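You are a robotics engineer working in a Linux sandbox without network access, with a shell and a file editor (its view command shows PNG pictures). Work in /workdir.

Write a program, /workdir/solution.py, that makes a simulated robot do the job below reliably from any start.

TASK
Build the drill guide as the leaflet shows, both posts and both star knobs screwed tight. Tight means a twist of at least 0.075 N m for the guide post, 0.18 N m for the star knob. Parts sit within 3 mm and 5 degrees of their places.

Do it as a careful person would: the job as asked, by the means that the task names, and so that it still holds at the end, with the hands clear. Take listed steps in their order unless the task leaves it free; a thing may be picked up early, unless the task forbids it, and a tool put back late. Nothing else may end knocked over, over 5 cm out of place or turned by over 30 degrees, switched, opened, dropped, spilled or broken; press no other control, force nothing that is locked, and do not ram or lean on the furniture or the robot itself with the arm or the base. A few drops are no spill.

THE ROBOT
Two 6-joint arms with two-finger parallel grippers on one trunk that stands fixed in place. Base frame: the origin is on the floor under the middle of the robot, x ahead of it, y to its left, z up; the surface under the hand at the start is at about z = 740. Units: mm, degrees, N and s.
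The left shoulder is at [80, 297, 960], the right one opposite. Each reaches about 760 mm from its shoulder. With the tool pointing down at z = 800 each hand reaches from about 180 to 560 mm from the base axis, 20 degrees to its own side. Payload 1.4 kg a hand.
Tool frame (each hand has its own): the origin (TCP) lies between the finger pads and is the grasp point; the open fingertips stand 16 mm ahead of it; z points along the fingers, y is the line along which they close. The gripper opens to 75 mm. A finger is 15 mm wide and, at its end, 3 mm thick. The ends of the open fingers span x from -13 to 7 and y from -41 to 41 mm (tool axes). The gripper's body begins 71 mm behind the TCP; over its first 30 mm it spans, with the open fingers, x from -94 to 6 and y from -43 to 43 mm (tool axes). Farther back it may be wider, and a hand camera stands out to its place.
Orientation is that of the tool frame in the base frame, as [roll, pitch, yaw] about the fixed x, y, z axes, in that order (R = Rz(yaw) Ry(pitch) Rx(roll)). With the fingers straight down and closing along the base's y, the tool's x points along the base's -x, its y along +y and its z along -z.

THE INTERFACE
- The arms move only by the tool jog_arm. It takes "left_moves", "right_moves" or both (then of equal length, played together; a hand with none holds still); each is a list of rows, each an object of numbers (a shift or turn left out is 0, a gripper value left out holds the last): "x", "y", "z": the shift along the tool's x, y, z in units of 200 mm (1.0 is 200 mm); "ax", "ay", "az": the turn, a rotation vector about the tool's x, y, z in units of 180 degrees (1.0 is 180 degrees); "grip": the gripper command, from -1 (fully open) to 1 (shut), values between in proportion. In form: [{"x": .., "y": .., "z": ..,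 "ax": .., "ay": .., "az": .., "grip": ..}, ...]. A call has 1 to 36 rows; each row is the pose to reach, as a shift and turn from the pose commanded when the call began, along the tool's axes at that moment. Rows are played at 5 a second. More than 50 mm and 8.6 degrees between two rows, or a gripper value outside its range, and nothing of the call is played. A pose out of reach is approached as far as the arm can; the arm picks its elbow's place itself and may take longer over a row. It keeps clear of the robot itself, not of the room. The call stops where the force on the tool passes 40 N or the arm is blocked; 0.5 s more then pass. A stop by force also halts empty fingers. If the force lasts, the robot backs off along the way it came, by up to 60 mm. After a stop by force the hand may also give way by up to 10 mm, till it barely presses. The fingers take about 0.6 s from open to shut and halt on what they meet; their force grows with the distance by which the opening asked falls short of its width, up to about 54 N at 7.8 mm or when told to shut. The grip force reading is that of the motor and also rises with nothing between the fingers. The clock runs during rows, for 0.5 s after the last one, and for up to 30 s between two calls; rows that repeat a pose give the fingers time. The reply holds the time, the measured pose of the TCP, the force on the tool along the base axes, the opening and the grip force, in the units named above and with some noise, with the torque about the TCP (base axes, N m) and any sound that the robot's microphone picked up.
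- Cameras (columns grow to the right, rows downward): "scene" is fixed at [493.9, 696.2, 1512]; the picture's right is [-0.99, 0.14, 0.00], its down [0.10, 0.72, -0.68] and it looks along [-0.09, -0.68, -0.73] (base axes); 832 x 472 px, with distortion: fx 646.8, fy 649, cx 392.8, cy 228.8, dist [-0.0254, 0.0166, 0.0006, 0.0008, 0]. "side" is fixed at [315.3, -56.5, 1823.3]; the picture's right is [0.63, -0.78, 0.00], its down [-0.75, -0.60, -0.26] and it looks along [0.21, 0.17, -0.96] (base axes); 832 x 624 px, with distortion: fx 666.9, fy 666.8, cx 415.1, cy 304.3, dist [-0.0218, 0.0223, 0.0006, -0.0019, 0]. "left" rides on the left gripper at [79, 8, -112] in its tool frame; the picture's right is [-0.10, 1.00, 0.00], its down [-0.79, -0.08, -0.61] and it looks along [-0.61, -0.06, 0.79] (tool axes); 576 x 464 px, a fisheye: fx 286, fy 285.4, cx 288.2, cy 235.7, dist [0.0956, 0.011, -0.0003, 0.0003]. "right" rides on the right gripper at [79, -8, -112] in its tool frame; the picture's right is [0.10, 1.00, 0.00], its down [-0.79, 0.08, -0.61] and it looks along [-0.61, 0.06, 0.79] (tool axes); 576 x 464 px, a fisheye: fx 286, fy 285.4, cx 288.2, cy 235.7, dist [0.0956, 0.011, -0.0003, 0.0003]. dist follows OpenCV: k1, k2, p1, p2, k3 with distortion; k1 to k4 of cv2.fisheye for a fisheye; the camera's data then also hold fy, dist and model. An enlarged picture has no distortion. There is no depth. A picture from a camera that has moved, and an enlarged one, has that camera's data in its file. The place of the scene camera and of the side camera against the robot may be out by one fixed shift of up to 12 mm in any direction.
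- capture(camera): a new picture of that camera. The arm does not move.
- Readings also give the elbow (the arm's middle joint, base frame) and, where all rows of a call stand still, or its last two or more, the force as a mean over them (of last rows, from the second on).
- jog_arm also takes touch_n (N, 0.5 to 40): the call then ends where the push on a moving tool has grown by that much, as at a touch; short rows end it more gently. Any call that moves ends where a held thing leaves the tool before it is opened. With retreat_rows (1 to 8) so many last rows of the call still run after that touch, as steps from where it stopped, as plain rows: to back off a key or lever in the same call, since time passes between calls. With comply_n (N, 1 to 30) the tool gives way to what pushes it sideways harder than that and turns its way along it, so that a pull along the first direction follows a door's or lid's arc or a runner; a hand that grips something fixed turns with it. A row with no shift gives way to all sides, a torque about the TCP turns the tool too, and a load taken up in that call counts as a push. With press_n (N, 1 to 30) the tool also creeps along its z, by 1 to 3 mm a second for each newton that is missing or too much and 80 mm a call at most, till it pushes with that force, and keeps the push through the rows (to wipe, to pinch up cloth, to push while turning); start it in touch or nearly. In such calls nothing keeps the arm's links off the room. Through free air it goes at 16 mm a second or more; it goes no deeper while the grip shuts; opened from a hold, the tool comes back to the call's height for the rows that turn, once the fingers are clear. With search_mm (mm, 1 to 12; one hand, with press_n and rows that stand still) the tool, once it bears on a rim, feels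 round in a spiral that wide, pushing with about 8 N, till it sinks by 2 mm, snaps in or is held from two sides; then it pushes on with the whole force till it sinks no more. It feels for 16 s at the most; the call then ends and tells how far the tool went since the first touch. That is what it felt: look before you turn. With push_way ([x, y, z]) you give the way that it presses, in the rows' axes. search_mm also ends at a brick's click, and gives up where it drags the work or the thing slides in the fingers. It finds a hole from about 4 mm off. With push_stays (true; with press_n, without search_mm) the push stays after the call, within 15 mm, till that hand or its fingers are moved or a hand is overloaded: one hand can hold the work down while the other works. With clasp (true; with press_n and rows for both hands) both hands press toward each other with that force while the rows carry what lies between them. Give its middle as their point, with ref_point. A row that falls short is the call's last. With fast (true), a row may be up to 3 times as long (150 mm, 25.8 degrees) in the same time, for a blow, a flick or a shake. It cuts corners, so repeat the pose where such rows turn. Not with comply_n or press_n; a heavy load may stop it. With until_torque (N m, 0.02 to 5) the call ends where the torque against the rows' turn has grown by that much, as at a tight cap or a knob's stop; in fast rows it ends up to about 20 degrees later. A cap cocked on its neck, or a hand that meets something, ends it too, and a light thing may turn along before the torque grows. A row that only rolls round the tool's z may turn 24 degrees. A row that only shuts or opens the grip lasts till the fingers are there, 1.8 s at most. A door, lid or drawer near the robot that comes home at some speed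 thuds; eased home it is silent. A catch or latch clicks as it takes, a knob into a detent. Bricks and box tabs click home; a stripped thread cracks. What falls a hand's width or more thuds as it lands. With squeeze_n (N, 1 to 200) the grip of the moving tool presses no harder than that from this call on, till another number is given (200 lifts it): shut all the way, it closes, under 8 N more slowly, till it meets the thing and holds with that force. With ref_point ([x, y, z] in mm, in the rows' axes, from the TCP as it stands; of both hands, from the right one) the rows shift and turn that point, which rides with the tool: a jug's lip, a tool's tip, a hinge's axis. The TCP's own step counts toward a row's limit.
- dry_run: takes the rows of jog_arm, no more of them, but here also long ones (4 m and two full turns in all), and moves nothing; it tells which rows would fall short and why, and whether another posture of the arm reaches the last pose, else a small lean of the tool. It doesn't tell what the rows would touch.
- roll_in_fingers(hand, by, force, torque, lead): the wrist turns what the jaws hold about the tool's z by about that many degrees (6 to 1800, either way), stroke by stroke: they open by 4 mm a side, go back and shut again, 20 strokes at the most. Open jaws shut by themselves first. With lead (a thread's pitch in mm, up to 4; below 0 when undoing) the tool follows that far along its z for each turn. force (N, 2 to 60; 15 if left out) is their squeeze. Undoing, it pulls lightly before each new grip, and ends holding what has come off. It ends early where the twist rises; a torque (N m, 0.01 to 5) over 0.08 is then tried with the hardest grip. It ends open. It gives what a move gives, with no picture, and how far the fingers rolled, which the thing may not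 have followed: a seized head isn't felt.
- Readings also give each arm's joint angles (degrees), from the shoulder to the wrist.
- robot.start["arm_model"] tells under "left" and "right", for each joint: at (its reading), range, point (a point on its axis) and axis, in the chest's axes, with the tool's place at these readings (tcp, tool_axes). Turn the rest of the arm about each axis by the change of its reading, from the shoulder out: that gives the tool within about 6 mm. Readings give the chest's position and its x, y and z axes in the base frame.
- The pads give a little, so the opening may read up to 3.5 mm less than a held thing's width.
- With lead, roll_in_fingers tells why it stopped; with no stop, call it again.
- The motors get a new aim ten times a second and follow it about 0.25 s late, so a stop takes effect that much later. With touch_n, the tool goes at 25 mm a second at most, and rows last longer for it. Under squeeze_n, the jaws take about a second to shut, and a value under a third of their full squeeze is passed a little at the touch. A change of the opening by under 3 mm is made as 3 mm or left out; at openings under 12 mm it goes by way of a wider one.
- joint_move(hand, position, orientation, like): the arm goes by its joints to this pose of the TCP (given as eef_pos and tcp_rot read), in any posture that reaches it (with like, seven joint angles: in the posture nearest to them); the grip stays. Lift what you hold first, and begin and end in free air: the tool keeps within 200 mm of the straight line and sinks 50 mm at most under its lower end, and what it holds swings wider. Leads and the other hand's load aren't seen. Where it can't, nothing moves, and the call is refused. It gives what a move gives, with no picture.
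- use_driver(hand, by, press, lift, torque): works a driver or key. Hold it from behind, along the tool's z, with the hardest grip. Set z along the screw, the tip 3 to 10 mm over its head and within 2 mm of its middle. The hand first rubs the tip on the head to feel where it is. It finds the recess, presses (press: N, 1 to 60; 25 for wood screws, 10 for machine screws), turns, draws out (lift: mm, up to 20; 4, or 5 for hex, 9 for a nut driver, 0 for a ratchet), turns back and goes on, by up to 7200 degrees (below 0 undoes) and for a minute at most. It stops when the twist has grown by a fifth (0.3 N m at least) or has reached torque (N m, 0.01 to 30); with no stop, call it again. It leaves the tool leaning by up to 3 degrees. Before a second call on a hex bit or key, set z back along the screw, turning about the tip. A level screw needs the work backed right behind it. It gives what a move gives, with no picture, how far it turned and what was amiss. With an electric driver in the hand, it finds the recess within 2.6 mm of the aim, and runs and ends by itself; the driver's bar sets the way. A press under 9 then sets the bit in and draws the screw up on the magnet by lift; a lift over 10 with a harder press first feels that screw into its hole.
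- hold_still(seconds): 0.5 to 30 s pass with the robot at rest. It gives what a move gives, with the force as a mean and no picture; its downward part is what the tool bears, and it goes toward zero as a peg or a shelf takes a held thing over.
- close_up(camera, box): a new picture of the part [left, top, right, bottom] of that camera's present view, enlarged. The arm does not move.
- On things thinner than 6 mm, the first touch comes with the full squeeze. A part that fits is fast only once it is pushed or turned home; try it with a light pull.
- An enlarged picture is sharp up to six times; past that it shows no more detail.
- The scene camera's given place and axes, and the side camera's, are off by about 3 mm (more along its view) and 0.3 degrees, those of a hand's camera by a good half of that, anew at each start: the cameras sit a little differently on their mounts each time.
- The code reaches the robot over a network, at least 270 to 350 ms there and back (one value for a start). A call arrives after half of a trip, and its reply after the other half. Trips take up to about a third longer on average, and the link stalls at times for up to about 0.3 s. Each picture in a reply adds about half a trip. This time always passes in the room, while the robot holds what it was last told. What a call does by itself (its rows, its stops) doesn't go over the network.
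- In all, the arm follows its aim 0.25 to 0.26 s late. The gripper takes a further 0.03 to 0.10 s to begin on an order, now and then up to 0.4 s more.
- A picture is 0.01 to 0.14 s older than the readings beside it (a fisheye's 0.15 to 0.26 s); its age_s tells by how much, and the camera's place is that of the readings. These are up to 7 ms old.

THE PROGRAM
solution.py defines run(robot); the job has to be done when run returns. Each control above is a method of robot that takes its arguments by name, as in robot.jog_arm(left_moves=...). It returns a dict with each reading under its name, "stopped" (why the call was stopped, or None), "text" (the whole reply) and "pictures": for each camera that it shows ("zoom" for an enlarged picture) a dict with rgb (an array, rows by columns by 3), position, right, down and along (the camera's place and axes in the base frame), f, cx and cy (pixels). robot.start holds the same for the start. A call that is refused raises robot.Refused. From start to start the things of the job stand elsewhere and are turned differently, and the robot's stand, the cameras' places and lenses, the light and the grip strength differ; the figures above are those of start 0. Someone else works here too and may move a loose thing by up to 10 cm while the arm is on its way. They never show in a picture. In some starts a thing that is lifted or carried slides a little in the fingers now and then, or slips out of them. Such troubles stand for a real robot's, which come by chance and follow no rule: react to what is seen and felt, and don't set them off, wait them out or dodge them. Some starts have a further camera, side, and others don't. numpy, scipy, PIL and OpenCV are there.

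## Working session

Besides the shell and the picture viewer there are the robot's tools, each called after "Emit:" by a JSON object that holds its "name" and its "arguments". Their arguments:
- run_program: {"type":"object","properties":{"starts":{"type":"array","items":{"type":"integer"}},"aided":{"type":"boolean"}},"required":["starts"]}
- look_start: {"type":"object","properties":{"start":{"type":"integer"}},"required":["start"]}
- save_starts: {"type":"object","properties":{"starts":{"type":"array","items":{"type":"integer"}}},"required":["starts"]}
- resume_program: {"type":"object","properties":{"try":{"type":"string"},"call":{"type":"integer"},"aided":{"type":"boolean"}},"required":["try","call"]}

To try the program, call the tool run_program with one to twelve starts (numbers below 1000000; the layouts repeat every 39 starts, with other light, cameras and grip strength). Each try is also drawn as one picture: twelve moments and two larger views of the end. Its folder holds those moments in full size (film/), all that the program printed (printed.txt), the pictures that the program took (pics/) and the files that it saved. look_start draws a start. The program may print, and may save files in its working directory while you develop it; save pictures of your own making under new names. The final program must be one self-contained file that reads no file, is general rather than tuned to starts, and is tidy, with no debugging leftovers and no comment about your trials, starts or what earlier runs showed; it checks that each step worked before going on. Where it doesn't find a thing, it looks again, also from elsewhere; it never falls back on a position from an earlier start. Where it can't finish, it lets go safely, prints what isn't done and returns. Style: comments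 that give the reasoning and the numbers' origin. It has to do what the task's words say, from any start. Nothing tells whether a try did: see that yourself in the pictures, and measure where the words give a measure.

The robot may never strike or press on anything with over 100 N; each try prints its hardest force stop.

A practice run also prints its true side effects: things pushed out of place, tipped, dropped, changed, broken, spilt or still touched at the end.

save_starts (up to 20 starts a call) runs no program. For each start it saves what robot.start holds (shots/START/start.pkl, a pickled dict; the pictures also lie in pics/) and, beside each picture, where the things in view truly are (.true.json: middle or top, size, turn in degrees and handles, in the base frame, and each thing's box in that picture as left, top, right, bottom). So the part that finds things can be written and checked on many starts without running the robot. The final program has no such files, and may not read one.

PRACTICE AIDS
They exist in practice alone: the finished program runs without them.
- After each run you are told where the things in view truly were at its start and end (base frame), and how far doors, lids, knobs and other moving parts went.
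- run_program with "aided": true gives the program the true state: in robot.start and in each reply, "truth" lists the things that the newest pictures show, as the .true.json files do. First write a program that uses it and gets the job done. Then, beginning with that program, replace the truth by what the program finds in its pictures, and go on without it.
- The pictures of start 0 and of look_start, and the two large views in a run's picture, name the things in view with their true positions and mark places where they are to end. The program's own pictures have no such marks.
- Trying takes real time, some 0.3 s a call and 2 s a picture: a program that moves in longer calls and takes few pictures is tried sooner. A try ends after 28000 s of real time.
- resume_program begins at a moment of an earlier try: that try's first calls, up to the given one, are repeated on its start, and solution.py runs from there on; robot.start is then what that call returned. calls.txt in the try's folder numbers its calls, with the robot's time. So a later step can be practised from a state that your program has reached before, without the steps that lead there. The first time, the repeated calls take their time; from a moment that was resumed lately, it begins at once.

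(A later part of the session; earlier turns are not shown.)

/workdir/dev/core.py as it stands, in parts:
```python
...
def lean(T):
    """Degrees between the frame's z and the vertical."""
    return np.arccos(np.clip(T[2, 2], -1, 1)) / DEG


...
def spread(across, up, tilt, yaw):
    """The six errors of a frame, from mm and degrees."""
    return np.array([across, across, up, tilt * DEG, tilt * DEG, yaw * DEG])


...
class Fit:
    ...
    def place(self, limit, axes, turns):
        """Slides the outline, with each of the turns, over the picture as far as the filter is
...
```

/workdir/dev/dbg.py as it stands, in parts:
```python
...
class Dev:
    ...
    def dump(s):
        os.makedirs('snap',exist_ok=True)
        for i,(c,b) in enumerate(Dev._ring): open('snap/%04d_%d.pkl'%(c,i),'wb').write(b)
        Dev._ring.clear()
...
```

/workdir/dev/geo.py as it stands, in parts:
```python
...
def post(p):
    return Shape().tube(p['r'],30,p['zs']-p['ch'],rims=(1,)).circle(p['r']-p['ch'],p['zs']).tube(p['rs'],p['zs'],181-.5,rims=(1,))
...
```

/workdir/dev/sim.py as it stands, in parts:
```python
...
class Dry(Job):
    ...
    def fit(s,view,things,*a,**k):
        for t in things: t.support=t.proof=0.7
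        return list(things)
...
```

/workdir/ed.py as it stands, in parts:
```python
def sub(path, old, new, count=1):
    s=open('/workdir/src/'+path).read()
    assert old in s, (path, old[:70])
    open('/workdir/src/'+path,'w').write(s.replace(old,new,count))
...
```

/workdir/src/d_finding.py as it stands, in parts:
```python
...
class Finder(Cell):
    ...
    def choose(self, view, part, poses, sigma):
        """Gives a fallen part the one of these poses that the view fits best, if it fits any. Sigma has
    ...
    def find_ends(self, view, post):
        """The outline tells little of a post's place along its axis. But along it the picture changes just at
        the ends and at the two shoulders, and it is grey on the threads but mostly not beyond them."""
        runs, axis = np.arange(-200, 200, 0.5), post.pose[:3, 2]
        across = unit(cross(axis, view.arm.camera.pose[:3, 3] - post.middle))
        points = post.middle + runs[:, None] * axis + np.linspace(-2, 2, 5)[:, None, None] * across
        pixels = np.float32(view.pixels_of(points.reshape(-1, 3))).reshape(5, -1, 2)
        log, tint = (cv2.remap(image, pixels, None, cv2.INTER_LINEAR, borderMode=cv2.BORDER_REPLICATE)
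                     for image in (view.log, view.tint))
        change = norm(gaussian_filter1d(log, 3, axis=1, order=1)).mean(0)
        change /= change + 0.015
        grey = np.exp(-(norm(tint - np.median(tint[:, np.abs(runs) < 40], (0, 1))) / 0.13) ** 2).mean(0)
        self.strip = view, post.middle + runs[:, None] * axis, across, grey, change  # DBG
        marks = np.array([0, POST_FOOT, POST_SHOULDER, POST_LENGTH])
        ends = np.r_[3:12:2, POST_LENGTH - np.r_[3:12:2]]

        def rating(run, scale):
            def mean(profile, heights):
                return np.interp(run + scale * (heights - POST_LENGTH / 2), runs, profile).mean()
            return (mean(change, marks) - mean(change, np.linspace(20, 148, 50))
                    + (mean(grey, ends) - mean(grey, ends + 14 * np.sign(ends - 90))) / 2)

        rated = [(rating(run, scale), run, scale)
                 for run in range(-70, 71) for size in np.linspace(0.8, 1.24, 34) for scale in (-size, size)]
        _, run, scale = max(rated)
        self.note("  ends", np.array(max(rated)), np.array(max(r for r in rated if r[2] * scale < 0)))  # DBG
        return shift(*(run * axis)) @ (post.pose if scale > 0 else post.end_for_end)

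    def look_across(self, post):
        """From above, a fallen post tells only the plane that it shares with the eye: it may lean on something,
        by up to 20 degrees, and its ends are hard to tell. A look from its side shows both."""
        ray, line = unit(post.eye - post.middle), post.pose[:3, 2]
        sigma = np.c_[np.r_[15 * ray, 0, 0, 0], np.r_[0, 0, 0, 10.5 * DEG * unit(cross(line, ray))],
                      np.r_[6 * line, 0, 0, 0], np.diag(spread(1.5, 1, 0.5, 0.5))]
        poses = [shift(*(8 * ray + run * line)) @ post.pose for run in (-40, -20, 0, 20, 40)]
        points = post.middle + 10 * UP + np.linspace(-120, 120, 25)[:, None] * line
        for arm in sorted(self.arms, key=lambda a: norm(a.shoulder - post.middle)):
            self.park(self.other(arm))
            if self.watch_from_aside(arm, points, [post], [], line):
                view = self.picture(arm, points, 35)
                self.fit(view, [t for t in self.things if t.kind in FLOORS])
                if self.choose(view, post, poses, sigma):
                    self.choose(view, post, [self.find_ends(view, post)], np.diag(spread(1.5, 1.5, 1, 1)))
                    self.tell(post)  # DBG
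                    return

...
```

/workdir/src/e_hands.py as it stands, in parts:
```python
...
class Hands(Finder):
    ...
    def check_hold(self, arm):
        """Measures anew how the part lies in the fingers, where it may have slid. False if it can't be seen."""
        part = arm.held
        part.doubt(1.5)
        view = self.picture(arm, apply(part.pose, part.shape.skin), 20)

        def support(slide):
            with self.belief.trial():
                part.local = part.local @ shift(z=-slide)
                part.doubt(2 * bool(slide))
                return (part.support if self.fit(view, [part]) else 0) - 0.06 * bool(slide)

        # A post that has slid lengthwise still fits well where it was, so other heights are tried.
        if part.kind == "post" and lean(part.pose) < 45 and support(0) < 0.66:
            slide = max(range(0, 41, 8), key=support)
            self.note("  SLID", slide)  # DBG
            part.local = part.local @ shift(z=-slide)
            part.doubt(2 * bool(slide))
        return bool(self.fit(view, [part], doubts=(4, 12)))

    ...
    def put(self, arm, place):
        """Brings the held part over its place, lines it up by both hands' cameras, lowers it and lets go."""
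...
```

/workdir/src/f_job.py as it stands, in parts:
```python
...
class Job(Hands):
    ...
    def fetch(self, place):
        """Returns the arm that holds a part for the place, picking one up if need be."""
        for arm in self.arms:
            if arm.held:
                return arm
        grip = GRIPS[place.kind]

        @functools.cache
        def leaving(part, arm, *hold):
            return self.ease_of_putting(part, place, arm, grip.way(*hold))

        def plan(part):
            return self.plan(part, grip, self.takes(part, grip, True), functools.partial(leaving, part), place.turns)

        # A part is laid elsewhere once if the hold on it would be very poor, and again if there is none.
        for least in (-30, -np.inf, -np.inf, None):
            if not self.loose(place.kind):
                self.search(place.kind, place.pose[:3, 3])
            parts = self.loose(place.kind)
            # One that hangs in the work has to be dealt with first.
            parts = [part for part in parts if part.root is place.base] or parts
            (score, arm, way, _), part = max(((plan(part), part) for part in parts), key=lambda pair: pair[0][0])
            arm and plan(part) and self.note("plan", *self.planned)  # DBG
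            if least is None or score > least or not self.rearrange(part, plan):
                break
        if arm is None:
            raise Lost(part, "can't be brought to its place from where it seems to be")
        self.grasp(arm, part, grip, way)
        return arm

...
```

View /workdir/pics/m.png

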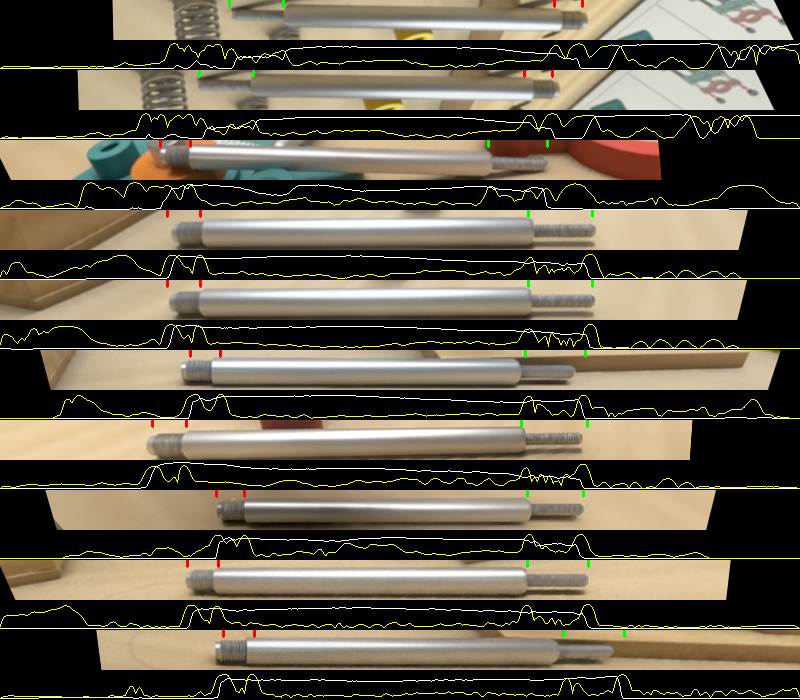

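```bash
cd /workdir; cat src/c_motion.py
```

```text
# ---------------------------------------------------------------------------------------------
# Moving and looking
# ---------------------------------------------------------------------------------------------

class Failed(Exception):
    """A step that could not be done, or did not work."""


class Blocked(Failed):
    """A hand has no way to a pose; it has not moved."""


class Lost(Failed):
    """A thing is not where it was."""

    def __init__(self, thing, how="is no longer where it was"):
        super().__init__("the %s %s" % (thing.kind, how))
        self.kind, self.near = thing.kind, thing.middle
        thing.proof = 0.0


class Slipped(Lost):
    """A part has left the fingers."""


class Arm(Limb):
    """An arm with its hand: what it can reach, the room it takes up, and what it holds."""

    def __init__(self, belief, side, start):
        super().__init__(belief, side, start)
        self.aim = self.read        # the reading that the present command is expected to give
        self.held = None
        self.grip = self.source = None      # how it is held, and the pose that it was taken from

    def as_read(self, T, exact=False):
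        """What the readings show when the tool is truly at T. If exact, the motor also goes through
        its backlash; with nothing to correct it rests in the middle, where its jitter does no harm."""
        read = T
        for _ in range(4 if exact else 2):      # each round leaves about a tenth of the miss
            effect = self.effects_at(read)
            read = T @ inv(step(effect @ self.errors))
        turn = self.swing_for(read) - self.swing - self.behind
        if exact and abs(turn) > 0.03 * DEG:
            read = read @ step(effect[:, 0] * np.sign(turn) * self.BACKLASH)
        return read

    def posture(self, T, spare=4):
        """Joint angles for the true pose T with that many degrees to spare at each limit, or None."""
        q = self.solve(self.as_read(T))
        if q is None or (np.abs(q - self.limits.mean(1)) > np.ptp(self.limits, axis=1) / 2 - spare * DEG).any():
            return None
        return q if self.bend(q) > self.LEAST_BEND + 2 * spare * DEG else None

    def pose_at(self, q):
        return self.forward(q)[0] @ step(self.effects(q) @ self.errors)

    def solids(self, q=None, gap=None):
        """The shapes of fingers, gripper, camera, wrist and forearm, each with its pose."""
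        T, q = (self.pose, self.q) if q is None else (self.pose_at(q), q)
        gap = self.gap if gap is None else gap
        _, axes, points = self.forward(q)
        roll = q[5] * (self.axes[5] @ self.tool[:3, 2]) / DEG
        along = unit(points[3] - points[2])
        return [(SHAPES["finger+"], T @ shift(y=gap / 2)), (SHAPES["finger-"], T @ shift(y=-gap / 2)),
                (SHAPES["gripper"], T), (SHAPES["camera"], T),
                (SHAPES["wrist"], T @ shift(x=-44) @ spun(-roll) @ shift(x=44)),
                (SHAPES["forearm"], pose(np.c_[axes[2], cross(along, axes[2]), along], points[2]))]


class Cell:
    """The robot, and the things that it knows of."""

    def __init__(self, robot):
        self.robot = robot
        self.belief = Belief()
        self.arms = [Arm(self.belief, side, robot.start) for side in ("left", "right")]
        self.fixtures = [(SHAPES["trunk"], chest_pose(robot.start))]
        self.fixtures += [(SHAPES["foot"], shift(*arm.shoulder)) for arm in self.arms]
        self.things = []
        self.random = np.random.default_rng(0)

    def other(self, arm):
        return self.arms[arm is self.arms[0]]

    def call(self, name, **arguments):
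        try:
            reply = getattr(self.robot, name)(**arguments)
        except self.robot.Refused as refusal:
            raise Failed("%s was refused: %s" % (name, refusal)) from refusal
        if "left_eef_pos" in reply:
            for arm in self.arms:
                arm.take(reply)
        return reply

    def of_kind(self, kind):
        return [thing for thing in self.things if thing.kind == kind]

    def family(self, thing):
        """The thing, what it stands in, and all else that stands in that."""
        return [t for t in self.things if t.root is thing.root]

    def forget(self, thing):
        self.things = [t for t in self.things if t is not thing]
        self.belief.forget(thing)

    # Moving ----------------------------------------------------------------------------------

    def jog(self, arm, aims, gap=None, pace=1.0, rest=1, free=True, **options):
        """Plays a path of poses, as they are read. Returns why it was stopped, or None."""
        grip = {} if gap is None else {"grip": float(np.clip(1 - gap / 37.5, -1, 1))}
        aims = list(aims)
        while aims:
            # A call has 36 rows at the most, and a rotation vector tells of less than half a turn.
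            path = [arm.aim]
            while aims and len(path) + rest <= 36 and norm(difference(arm.aim, path[-1])[3:]) < 168 * DEG:
                change = difference(path[-1], aims[0])
                n = int(max(norm(change[:3]) / 46, norm(change[3:]) / (8.4 * DEG)) / pace) + 1
                path.append(moved(path[-1], change / n) if n > 1 else aims.pop(0))
            rows = []
            for aim in path[1:] + path[-1:] * (0 if aims else rest):
                change = inv(arm.aim) @ aim
                numbers = np.r_[change[:3, 3] / 200, rotvec(change) / np.pi].tolist()
                rows.append(dict(zip(("x", "y", "z", "ax", "ay", "az"), numbers), **grip))
            swing = arm.swing
            reply = self.call("jog_arm", **{arm.side + "_moves": rows}, **options)
            arm.jolt(arm.swing - swing)
            arm.aim = path[-1]
            if reply["stopped"] or "press_n" in options:
                arm.aim = arm.read
            if arm.held and (arm.gap < 3 or "left the tool" in (reply["stopped"] or "")):
                part, arm.held = arm.held, None
                lost = Slipped(part, "slipped out of the fingers")
                self.forget(part)
                raise lost
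            if reply["stopped"]:
                return reply["stopped"]
        if free:
            # Part of a miss is the joints' friction, which stays; part is chance, which doesn't.
            miss = difference(arm.aim, arm.read)
            arm.aim = moved(arm.aim, miss * (0.6 if norm(miss[:3]) < 2.5 else 1))
        return None

    def move(self, arm, T, **options):
        """A straight move to the true pose T."""
        if self.jog(arm, [arm.as_read(T, exact=True)], **options):
            raise Failed("the %s hand met something" % arm.side)

    def settle(self, arm, T, within=0.7, point=(0, 0, 0), tries=6, **options):
        """Goes to T and corrects until that point of the tool is so near its place sideways, and
        twice that in height: each move ends about 0.7 mm off, by chance. Corrections add up, so it
        gives up where something holds the hand back with more than the joints' usual friction."""
        for tried in range(tries):
            miss = apply(arm.pose, point) - apply(T, point)
            if tried and arm.force @ unit(miss) > 10:
                self.note("  HELD BACK", miss, arm.force)  # DBG
                break
            if norm(miss[:2]) < within and abs(miss[2]) < 2 * within and norm(difference(T, arm.pose)[3:]) < within * DEG:
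                break
            self.move(arm, T, **options)

    def set_gap(self, arm, gap, **options):
        self.jog(arm, [arm.aim], gap, free=False, **options)

    def room(self, arm, q, gap=None, enough=40.0, close=(), alone=False, without=None):
        """How far the arm, in posture q, and what it holds keep from the things, the table, the
        trunk and, unless alone, the other arm. If things are named as close, the fingers and what they hold
        may touch these and the table. One thing may be left out altogether."""
        solids = arm.solids(q, gap)
        front, body = solids[:2], solids[2:]
        if arm.held:
            front.append((arm.held.shape, body[0][1] @ arm.held.local))
        # The other arm is given 20 mm more, since the robot's own guard stops short of it.
        least = clearance(front + body, [] if alone else self.other(arm).solids(), enough + 20) - 20
        least = clearance(front + body, self.fixtures, least)
        for shape, T in body if close else front + body:
            least = min(least, (shape.skin @ T[2, :3]).min() + T[2, 3] - TABLE)
        things = [thing for thing in self.things if thing not in (arm.held, without)]
        least = clearance(body, [(thing.shape, thing.pose) for thing in things], least)
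        return clearance(front, [(thing.shape, thing.pose) for thing in things if thing not in close], least)

    def route(self, arm, nodes, gap, margin):
        """The shortest chain of the postures from the first to the second that keeps the margin from
        everything, each with the length of its leg; None if there is none."""
        rooms = np.array([self.room(arm, q, gap) for q in nodes])
        nodes = np.array([q for i, q in enumerate(nodes) if i < 2 or rooms[i] > min(margin, *rooms[:2])])
        places = np.array([arm.forward(q)[0][:3, 3] for q in nodes])
        # A turn of the wrist sweeps the camera, some 150 mm from the fingers.
        lengths = norm(places[:, None] - places) + 150 * norm(nodes[:, None, 3:] - nodes[:, 3:]) + 1

        @functools.cache
        def is_free(i, j):
            done = 0.0
            while done < lengths[i, j]:
                q = nodes[i] + (nodes[j] - nodes[i]) * done / lengths[i, j]
                # Near both ends there may be no more room than the ends themselves have.
                need = min(margin, *(rooms[:2] - 2 + 0.1 * norm(places[:2] - arm.forward(q)[0][:3, 3])))
                spare = self.room(arm, q, gap, margin + 35) - need
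                if spare < 0:
                    return False
                done += spare + 6
            return True

        costs = lengths + 40
        for _ in range(250):
            before = dijkstra(costs, indices=0, return_predecessors=True)[1]
            if before[1] < 0:
                break
            chain = [1]
            while chain[0]:
                chain.insert(0, before[chain[0]])
            legs = list(zip(chain, chain[1:]))
            blocked = next((leg for leg in legs if not is_free(*leg)), None)
            if blocked is None:
                return [(nodes[j], lengths[i, j]) for i, j in legs]
            costs[blocked] = costs[blocked[::-1]] = 0
        return None

    def travel(self, arm, goal, gap=None, persist=True):
        """Goes to the true pose goal by a way that keeps clear of everything. It tries points over
        and behind both ends first and, if it is to persist, random postures near them after that."""
        end = arm.posture(goal, 2)
        if end is None or self.room(arm, end, gap) < 0:
            raise Blocked("the %s hand can't get there" % arm.side)
        ends, vias = [arm.q, end], []
        for T, rise, back in itertools.product((arm.pose, goal), (0, 40, 90, 150, 220), (0, 60, 150)):
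            home = unit((arm.shoulder - T[:3, 3]) * [1, 1, 0])
            vias.append(arm.posture(shift(*(rise * UP + back * home)) @ T) if rise or back else None)
        for azimuth, far in itertools.product(np.array([-50, -20, 10, 40]) * np.sign(arm.shoulder[1]), (300, 450)):
            point = apply(spun(azimuth), [far, 0, 0]) + [*arm.shoulder[:2], 1060]
            vias.append(arm.posture(tool_pose(point, azimuth, 25)))
        for margin in (18, 14, 10, 7) if persist else (18,):
            chain = self.route(arm, ends + [q for q in vias if q is not None], max(gap or 0, arm.gap), margin)
            if chain:
                break
            vias += [arm.posture(arm.pose_at(q + self.random.normal(0, size * DEG, 6)))
                     for q in ends for size in (4, 8, 16, 25) * 4]
        else:
            raise Blocked("no free way for the %s hand" % arm.side)
        aims, start = [], arm.q
        for q, length in chain:
            aims += [arm.forward(between)[0] for between in np.linspace(start, q, int(length / 45) + 2)[1:]]
            start = q
        self.note("travel", arm.side, len(chain), len(aims), goal[:3, 3], margin)  # DBG
        stopped = self.jog(arm, aims, gap)
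        if stopped:
            raise Failed("the %s hand was stopped on its way: %s" % (arm.side, stopped))

    # Looking ---------------------------------------------------------------------------------

    def blockers(self, arm, thing):
        """What may hide the thing from this arm's camera."""
        return (arm.solids()[:3] + self.other(arm).solids() + self.fixtures
                + [(other.shape, other.pose) for other in self.things if other is not thing])

    def picture(self, arm, points=None, border=12.0):
        """A view from the hand's camera; enlarged round the points, if they fill only a part of it."""
        # A picture is a little older than the readings, and the arm may still be settling.
        self.belief.loosen(arm, np.r_[np.zeros(len(arm.ERRORS) - 6), spread(0.15, 0.15, 0.03, 0.03)])
        box = None
        if points is not None:
            points = apply(inv(arm.camera.pose), points)
            pixels = arm.lens.project(points)
            size = np.array([arm.lens.width, arm.lens.height])
            low, high = pixels.min(0).clip(0, size), pixels.max(0).clip(0, size)
            # Enlargements are sharp up to six times, which is a box of 96 pixels.
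            side = int(max(96, (high - low).max() + 2 * border * arm.lens.f[0] / norm(points).min()))
            if side < 380:
                corner = np.clip((low + high - side) / 2, 0, size - side).astype(int)
                box = np.r_[corner, corner + side].tolist()
        if box:
            picture = self.call("close_up", camera=arm.side, box=box)["pictures"]["zoom"]
        else:
            picture = self.call("capture", camera=arm.side)["pictures"][arm.side]
        return View(picture, arm)

    def fit(self, view, things, least=0.4, doubts=()):
        """Corrects the places of the things by a view; returns those that were found in it. What is
        not where it was believed is sought again as if it had gone as far as each of the doubts."""
        found = []
        for thing in things:
            # A hand sees what it holds from so near that a right match gets 0.55 and more; but so does
            # a post that has slid lengthwise. The other hand sees it too poorly to move it far.
            own = thing.parent is view.arm
            best, after = max(least, 0.5 * own), None
            for doubt in (0,) if thing.parent is self.other(view.arm) else (0, *doubts):
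                with self.belief.trial():
                    if doubt:
                        thing.doubt(doubt)
                    fit = Fit(view, thing, functools.partial(self.blockers, view.arm, thing)).run()
                    share = fit.count and fit.colour_share()  # DBG
                    good = (fit.support > max(best, least + 0.1 * bool(doubt)) and fit.surprise < 7
                            and fit.count > 14 and fit.colour_share() > 0.25)
                    fit.count and self.note("  fit", view.arm.side, thing.kind, "sup %.2f n %d sur %.1f col %.2f" % (fit.support, fit.count, fit.surprise, share), ("DOUBT%d" % doubt if doubt else "") + str(good).replace("True", "ok" if doubt else "True"))  # DBG
                    if good:
                        fit.keep()
                        thing.support, thing.proof = fit.support, max(thing.proof, fit.support)
                        thing.eye = view.arm.camera.pose[:3, 3]
                        best, after = fit.support + 0.07, self.belief.saved()
                if own and best < 0.75:
                    continue
                # If something else of the same piece has been found, the piece has not moved.
                if after or fit.count < 40 or any(t.root is thing.root for t in found):
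                    break
            if after:
                self.belief.restore(after)
                found.append(thing)
            else:
                thing.support, thing.proof = fit.support, thing.proof * np.exp(-fit.count / 120)
            thing.missed = not after and fit.count > 100
        self.draw(view, things, found)  # DBG
        return found

    def look(self, arm, things, around=None, border=12.0, doubts=()):
        """Looks at the things, or at these points of them, and returns those that were found."""
        if around is None:
            around = np.vstack([apply(thing.pose, thing.shape.skin) for thing in things])
        return self.fit(self.picture(arm, around, border), things, doubts=doubts)

    def calibrate(self, arm):
        """Finds the camera's true place on the hand from the outline of the open fingers."""
        fingers = [Thing(self.belief, kind, arm, shift(y=side * arm.gap / 2), spread(0.25, 0.25, 0.2, 0.2))
                   for kind, side in (("finger+", 1), ("finger-", -1))]
        view = self.picture(arm, np.vstack([apply(f.pose, [(0, 0, 16), (0, 10, -15), (0, -10, -15)])
                                            for f in fingers]), 5)
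        for finger in fingers:
            before = self.belief.saved()
            fit = Fit(view, finger, list).run()
            if fit.support > 0.4:
                fit.keep()
            else:
                self.belief.restore(before)
            self.note("  finger", fit.support, fit.surprise, difference(arm.mount, arm.camera.local) * [1, 1, 1, 57, 57, 57])  # DBG
```

```bash
cd /workdir; awk '/^class Thing/,/^class [A-SU-Z]/' src/b_vision.py | head -130; sed -n 262,274p src/e_hands.py; cat dev/x13.py; cat dev/plans.json; cat dev/x9.py; cat st.sh
```

```text
class Thing(Frame):
    def __init__(self, belief, kind, parent, local, sigma):
        super().__init__(belief, parent, local, sigma)
        self.kind = kind
        self.support = 0.0      # the share of its edges that the last look found
        self.missed = False     # it should have shown well in the last look, and did not
        self.proof = 0.0        # its best support so far; each look that misses it takes some away
        self.fitted = False     # it is built into the guide
        self.eye = None         # where the camera was that last showed it

    @property
    def shape(self):
        return SHAPES[self.kind]

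    @property
    def middle(self):
        return apply(self.pose, self.shape.bounds[0])

    @property
    def lies(self):
        return self.parent is None and abs(lean(self.pose) - 90) < 45

    @property
    def end_for_end(self):
        heights = self.shape.coloured[:, 2]
        return self.pose @ shift(z=heights.min() + heights.max()) @ pose(rot([np.pi, 0, 0]))

    @property
    def root(self):
        """The thing itself, or what it stands in."""
        return self.parent.root if isinstance(self.parent, Thing) else self

    def loosen(self, sigma):
        """Adds errors that are meant in the room's axes, about the thing's middle."""
        self.belief.loosen(self, adjoint(inv(self.pose) @ shift(*self.middle)) * sigma)

    def doubt(self, mm):
        """It may have gone about that far: over the table, or in the plane of the fingers' pads."""
        root = self.root
        if root.parent is None:
            root.loosen(spread(mm, 0, 0, 0.6 * mm * (root.shape.period > 0 or lean(root.pose) > 10)))
            if root.kind == "rack" and self.kind == "post":     # it stands loosely in its hole
                self.belief.loosen(self, spread(0, 0, 1, 0))
        else:
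            sigma = np.r_[mm, 0.15, mm, np.array([0.3, 1.7 * mm, 0.6]) * DEG]
            self.belief.loosen(root, adjoint(inv(root.local) @ shift(*TIP)) * sigma)
            self.belief.loosen(root, spread(0, 0, 0, mm * bool(root.shape.period)))


class Kinematics:
            depth = min(-path[2], 60)
            self.jog(arm, [arm.aim], rest=max(round(depth / CREEP), 1), press_n=force,
                     push_way=(unit(path) @ before[:3, :3]).tolist())
            self.note("  lower", depth, difference(before, arm.read) * [1, 1, 1, 57, 57, 57], arm.force)  # DBG
            gone = before[2, 3] - arm.read[2, 3]
            if gone < 15 or -path[2] - gone < 12:
                break

    def set_down(self, arm, T):
        """Leaves the held part in the pose T, on the table or on what it was taken from."""
        part = arm.held
        self.travel(arm, shift(z=32) @ T @ inv(part.local))
        self.check_hold(arm)
"""Chosen steps of the job; practises recovery by opening the hand on the way."""
from dbg import *
import traceback,resource,json
class J(Dev,Job):
    drop=False; cut=None
    def call(s,name,**kw):
        if s.cut is not None and name=='jog_arm':
            key=[k for k in kw if k.endswith('_moves')][0]; rows=kw[key]; k=int(s.cut*(len(rows)-2)); s.cut=None
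            arm=s.arms[key[0]=='r']; rows=[dict(r,grip=-1.0 if i>=k else 1.0) for i,r in enumerate(rows[:k+3])]
            super().call(name,**{key:rows+rows[-1:]*6}); arm.aim=arm.read
            part=arm.held; lost=Slipped(part,'was dropped'); arm.held=None; s.forget(part)
            s.note('INJECT drop',part.kind,lost.near); raise lost
        return super().call(name,**kw)
    def put(s,arm,place):
        if s.drop: s.drop=False; s.cut=s.rng.uniform(0.1,1)
        super().put(arm,place)
    def screw(s,place,*a):
        if place.kind in s.cfg['screw']: super().screw(place,*a)
    def build(s):
        n=os.path.basename(os.getcwd()).split('start')[1]
        s.cfg=json.load(open('/workdir/dev/plans.json'))[n]; s.rng=np.random.default_rng(int(n)+s.cfg.get('seed',0))
        s.persist(s.survey,tries=2); s.persist(s.draw_base_near,tries=5); s.steps=s.leaflet(s.of_kind('base')[0])
        for i in s.cfg['steps']:
            place=s.steps[i]; s.note('=====',place.kind); s.drop=i in s.cfg['drop']
            try: s.persist(s.build_in,place,tries=s.cfg.get('tries',6))
            except Failed as e:
                s.note('GAVE UP',e); s.clear_away()
                if place.kind in s.cfg['screw'] or place.kind=='insert' and 0: return
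                for t in s.loose(place.kind)[:1]: t.fitted=True
def run(robot):
    s=J(robot); s.truth=robot.start.get('truth',{}); t0=time.time()
    try:
        try: s.build()
        except Failed as e: s.note('GAVE UP',e)
        s.clear_away()
    except Exception: s.note('CRASH',traceback.format_exc())
    s.note('END',sum(p.done for p in s.steps),'real %.0f cpu %.0f rss %d'%(time.time()-t0,time.process_time(),resource.getrusage(0).ru_maxrss/1000))
{"32": {"steps": [0, 1, 2, 3], "drop": [2, 3], "screw": [], "tries": 6}, "43": {"steps": [0, 1, 2, 3], "drop": [2, 3], "screw": [], "tries": 6}, "41": {"steps": [0, 1, 2, 3], "drop": [2, 3], "screw": [], "tries": 6}, "44": {"steps": [0, 1, 2, 3], "drop": [2, 3], "screw": [], "tries": 6}, "45": {"steps": [0, 1, 2, 3], "drop": [2, 3], "screw": [], "tries": 6}, "46": {"steps": [0, 1, 2, 3], "drop": [2, 3], "screw": [], "tries": 6}, "47": {"steps": [0, 1, 2, 3], "drop": [2, 3], "screw": [], "tries": 6}, "35": {"steps": [2, 3, 8, 9], "drop": [8, 9], "screw": ["post"], "tries": 6}, "48": {"steps": [2, 3, 8, 9], "drop": [8, 9], "screw": ["post"], "tries": 6}, "49": {"steps": [2, 3, 8, 9], "drop": [8, 9], "screw": ["post"], "tries": 6}}from dbg import *
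import traceback,resource
class J(Dev,Job): pass
def run(robot):
    s=J(robot); s.truth=robot.start.get('truth',{}); t0=time.time()
    try:
        try: s.build()
        except Failed as e: s.note('GAVE UP',e)
        s.clear_away()
    except Exception: s.note('CRASH',traceback.format_exc())
    s.note('END',sum(p.done for p in s.steps),'real %.0f cpu %.0f rss %d'%(time.time()-t0,time.process_time(),resource.getrusage(0).ru_maxrss/1000))
#!/bin/bash
# st.sh RUN : one line per start
for d in /workdir/runs/$1_start*; do echo -n "${d##*start}: "; awk '/=====/{k=substr($4,1,4)} /CAUGHT|RUBS|STUCK/{printf "%s:%s%s ", k, $3, ($4!="")?"("int($4)")":""} /FAILED|GAVE|CRASH|INJECT|END|no viewpoint/{c=$1; $1=$2=""; gsub(/FAILED|the /,""); gsub(/ +/," "); printf "[%s%s] ", c, substr($0,1,48)} {l=$1} END{print k}' $d/log.txt | cut -c1-${2:-420}; done
```

```bash
cd /workdir; grep -H "too badly" runs/0[23]*/log.txt | cut -c1-150; grep -c SLID runs/03*/log.txt | grep -v ":0"; grep -H "SLID" runs/03*/log.txt | awk '{print $NF}' | sort | uniq -c; for r in 026 027 028 029 030 031; do ls -d runs/${r}_* | wc -l; done
```

```text
runs/031_start23/log.txt: 83   125 FAILED the insert lay too badly in the fingers
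runs/031_start23/log.txt:182   265 FAILED the insert lay too badly in the fingers
runs/033_start43/log.txt:137   214 FAILED the post lay too badly in the fingers
runs/033_start43/log.txt:159   252 FAILED the post lay too badly in the fingers
runs/033_start41/log.txt:1
runs/033_start43/log.txt:2
runs/033_start46/log.txt:1
      3 0
      1 32
8
2
1
10
10
10
```

```bash
cd /workdir; cat > /tmp/e2.py <<'EOF'
from ed import *
sub('d_finding.py','''                    self.choose(view, post, [self.find_ends(view, post)], np.diag(spread(1.5, 1.5, 1, 1)))
''','''                    post.put(None, self.find_ends(view, post), spread(1.5, 1.5, 1, 1))
                    self.fit(view, [post], 0.3)
''')
sub('d_finding.py','''        self.strip = view, post.middle + runs[:, None] * axis, across, grey, change  # DBG
''','')
sub('e_hands.py','range(0, 41, 8)','range(-24, 41, 8)')
sub('f_job.py','''            # One that hangs in the work has to be dealt with first.
            parts = [part for part in parts if part.root is place.base] or parts
''','''            # One that hangs in the work, or has fallen and may lie across it, has to be dealt with first.
            parts = [part for part in parts if part.root is place.base or lean(part.pose) > 12] or parts
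''')
EOF
PYTHONPATH=. python3 /tmp/e2.py; ./build.sh; cd dev; timeout 500 python3 sim.py 3 | tail -5
python3 - <<'EOF'
import json
json.dump({str(n):dict(steps=[0,1,2,3],drop=[2,3],screw=[],tries=6) for n in (32,41,43,46,50,51,52,53,54,55)},open('plans.json','w'))
EOF
cd ..; cat solution.py
```

```text
3 ok 29s 360,0,90 Rl-1/10 |in l-1/10 v3 |bu l-5/20 v3 |po l-3/28 v3 sl10/160 v1 |po l-3/28 v2 sr10/160 v-1 |se l-0/28 v4 |se l-1/28 v3 |sp l-1/20 v4 |sp l-2/28 v4 |ca r-5/36 v4 |yo r-2/10 v4 |kn r-2/20 v4 sl10/140 v3 |kn r-1/10 v4 sr10/140 v-3
import sys; sys.path.insert(0,'/workdir/dev')
from x13 import run
```

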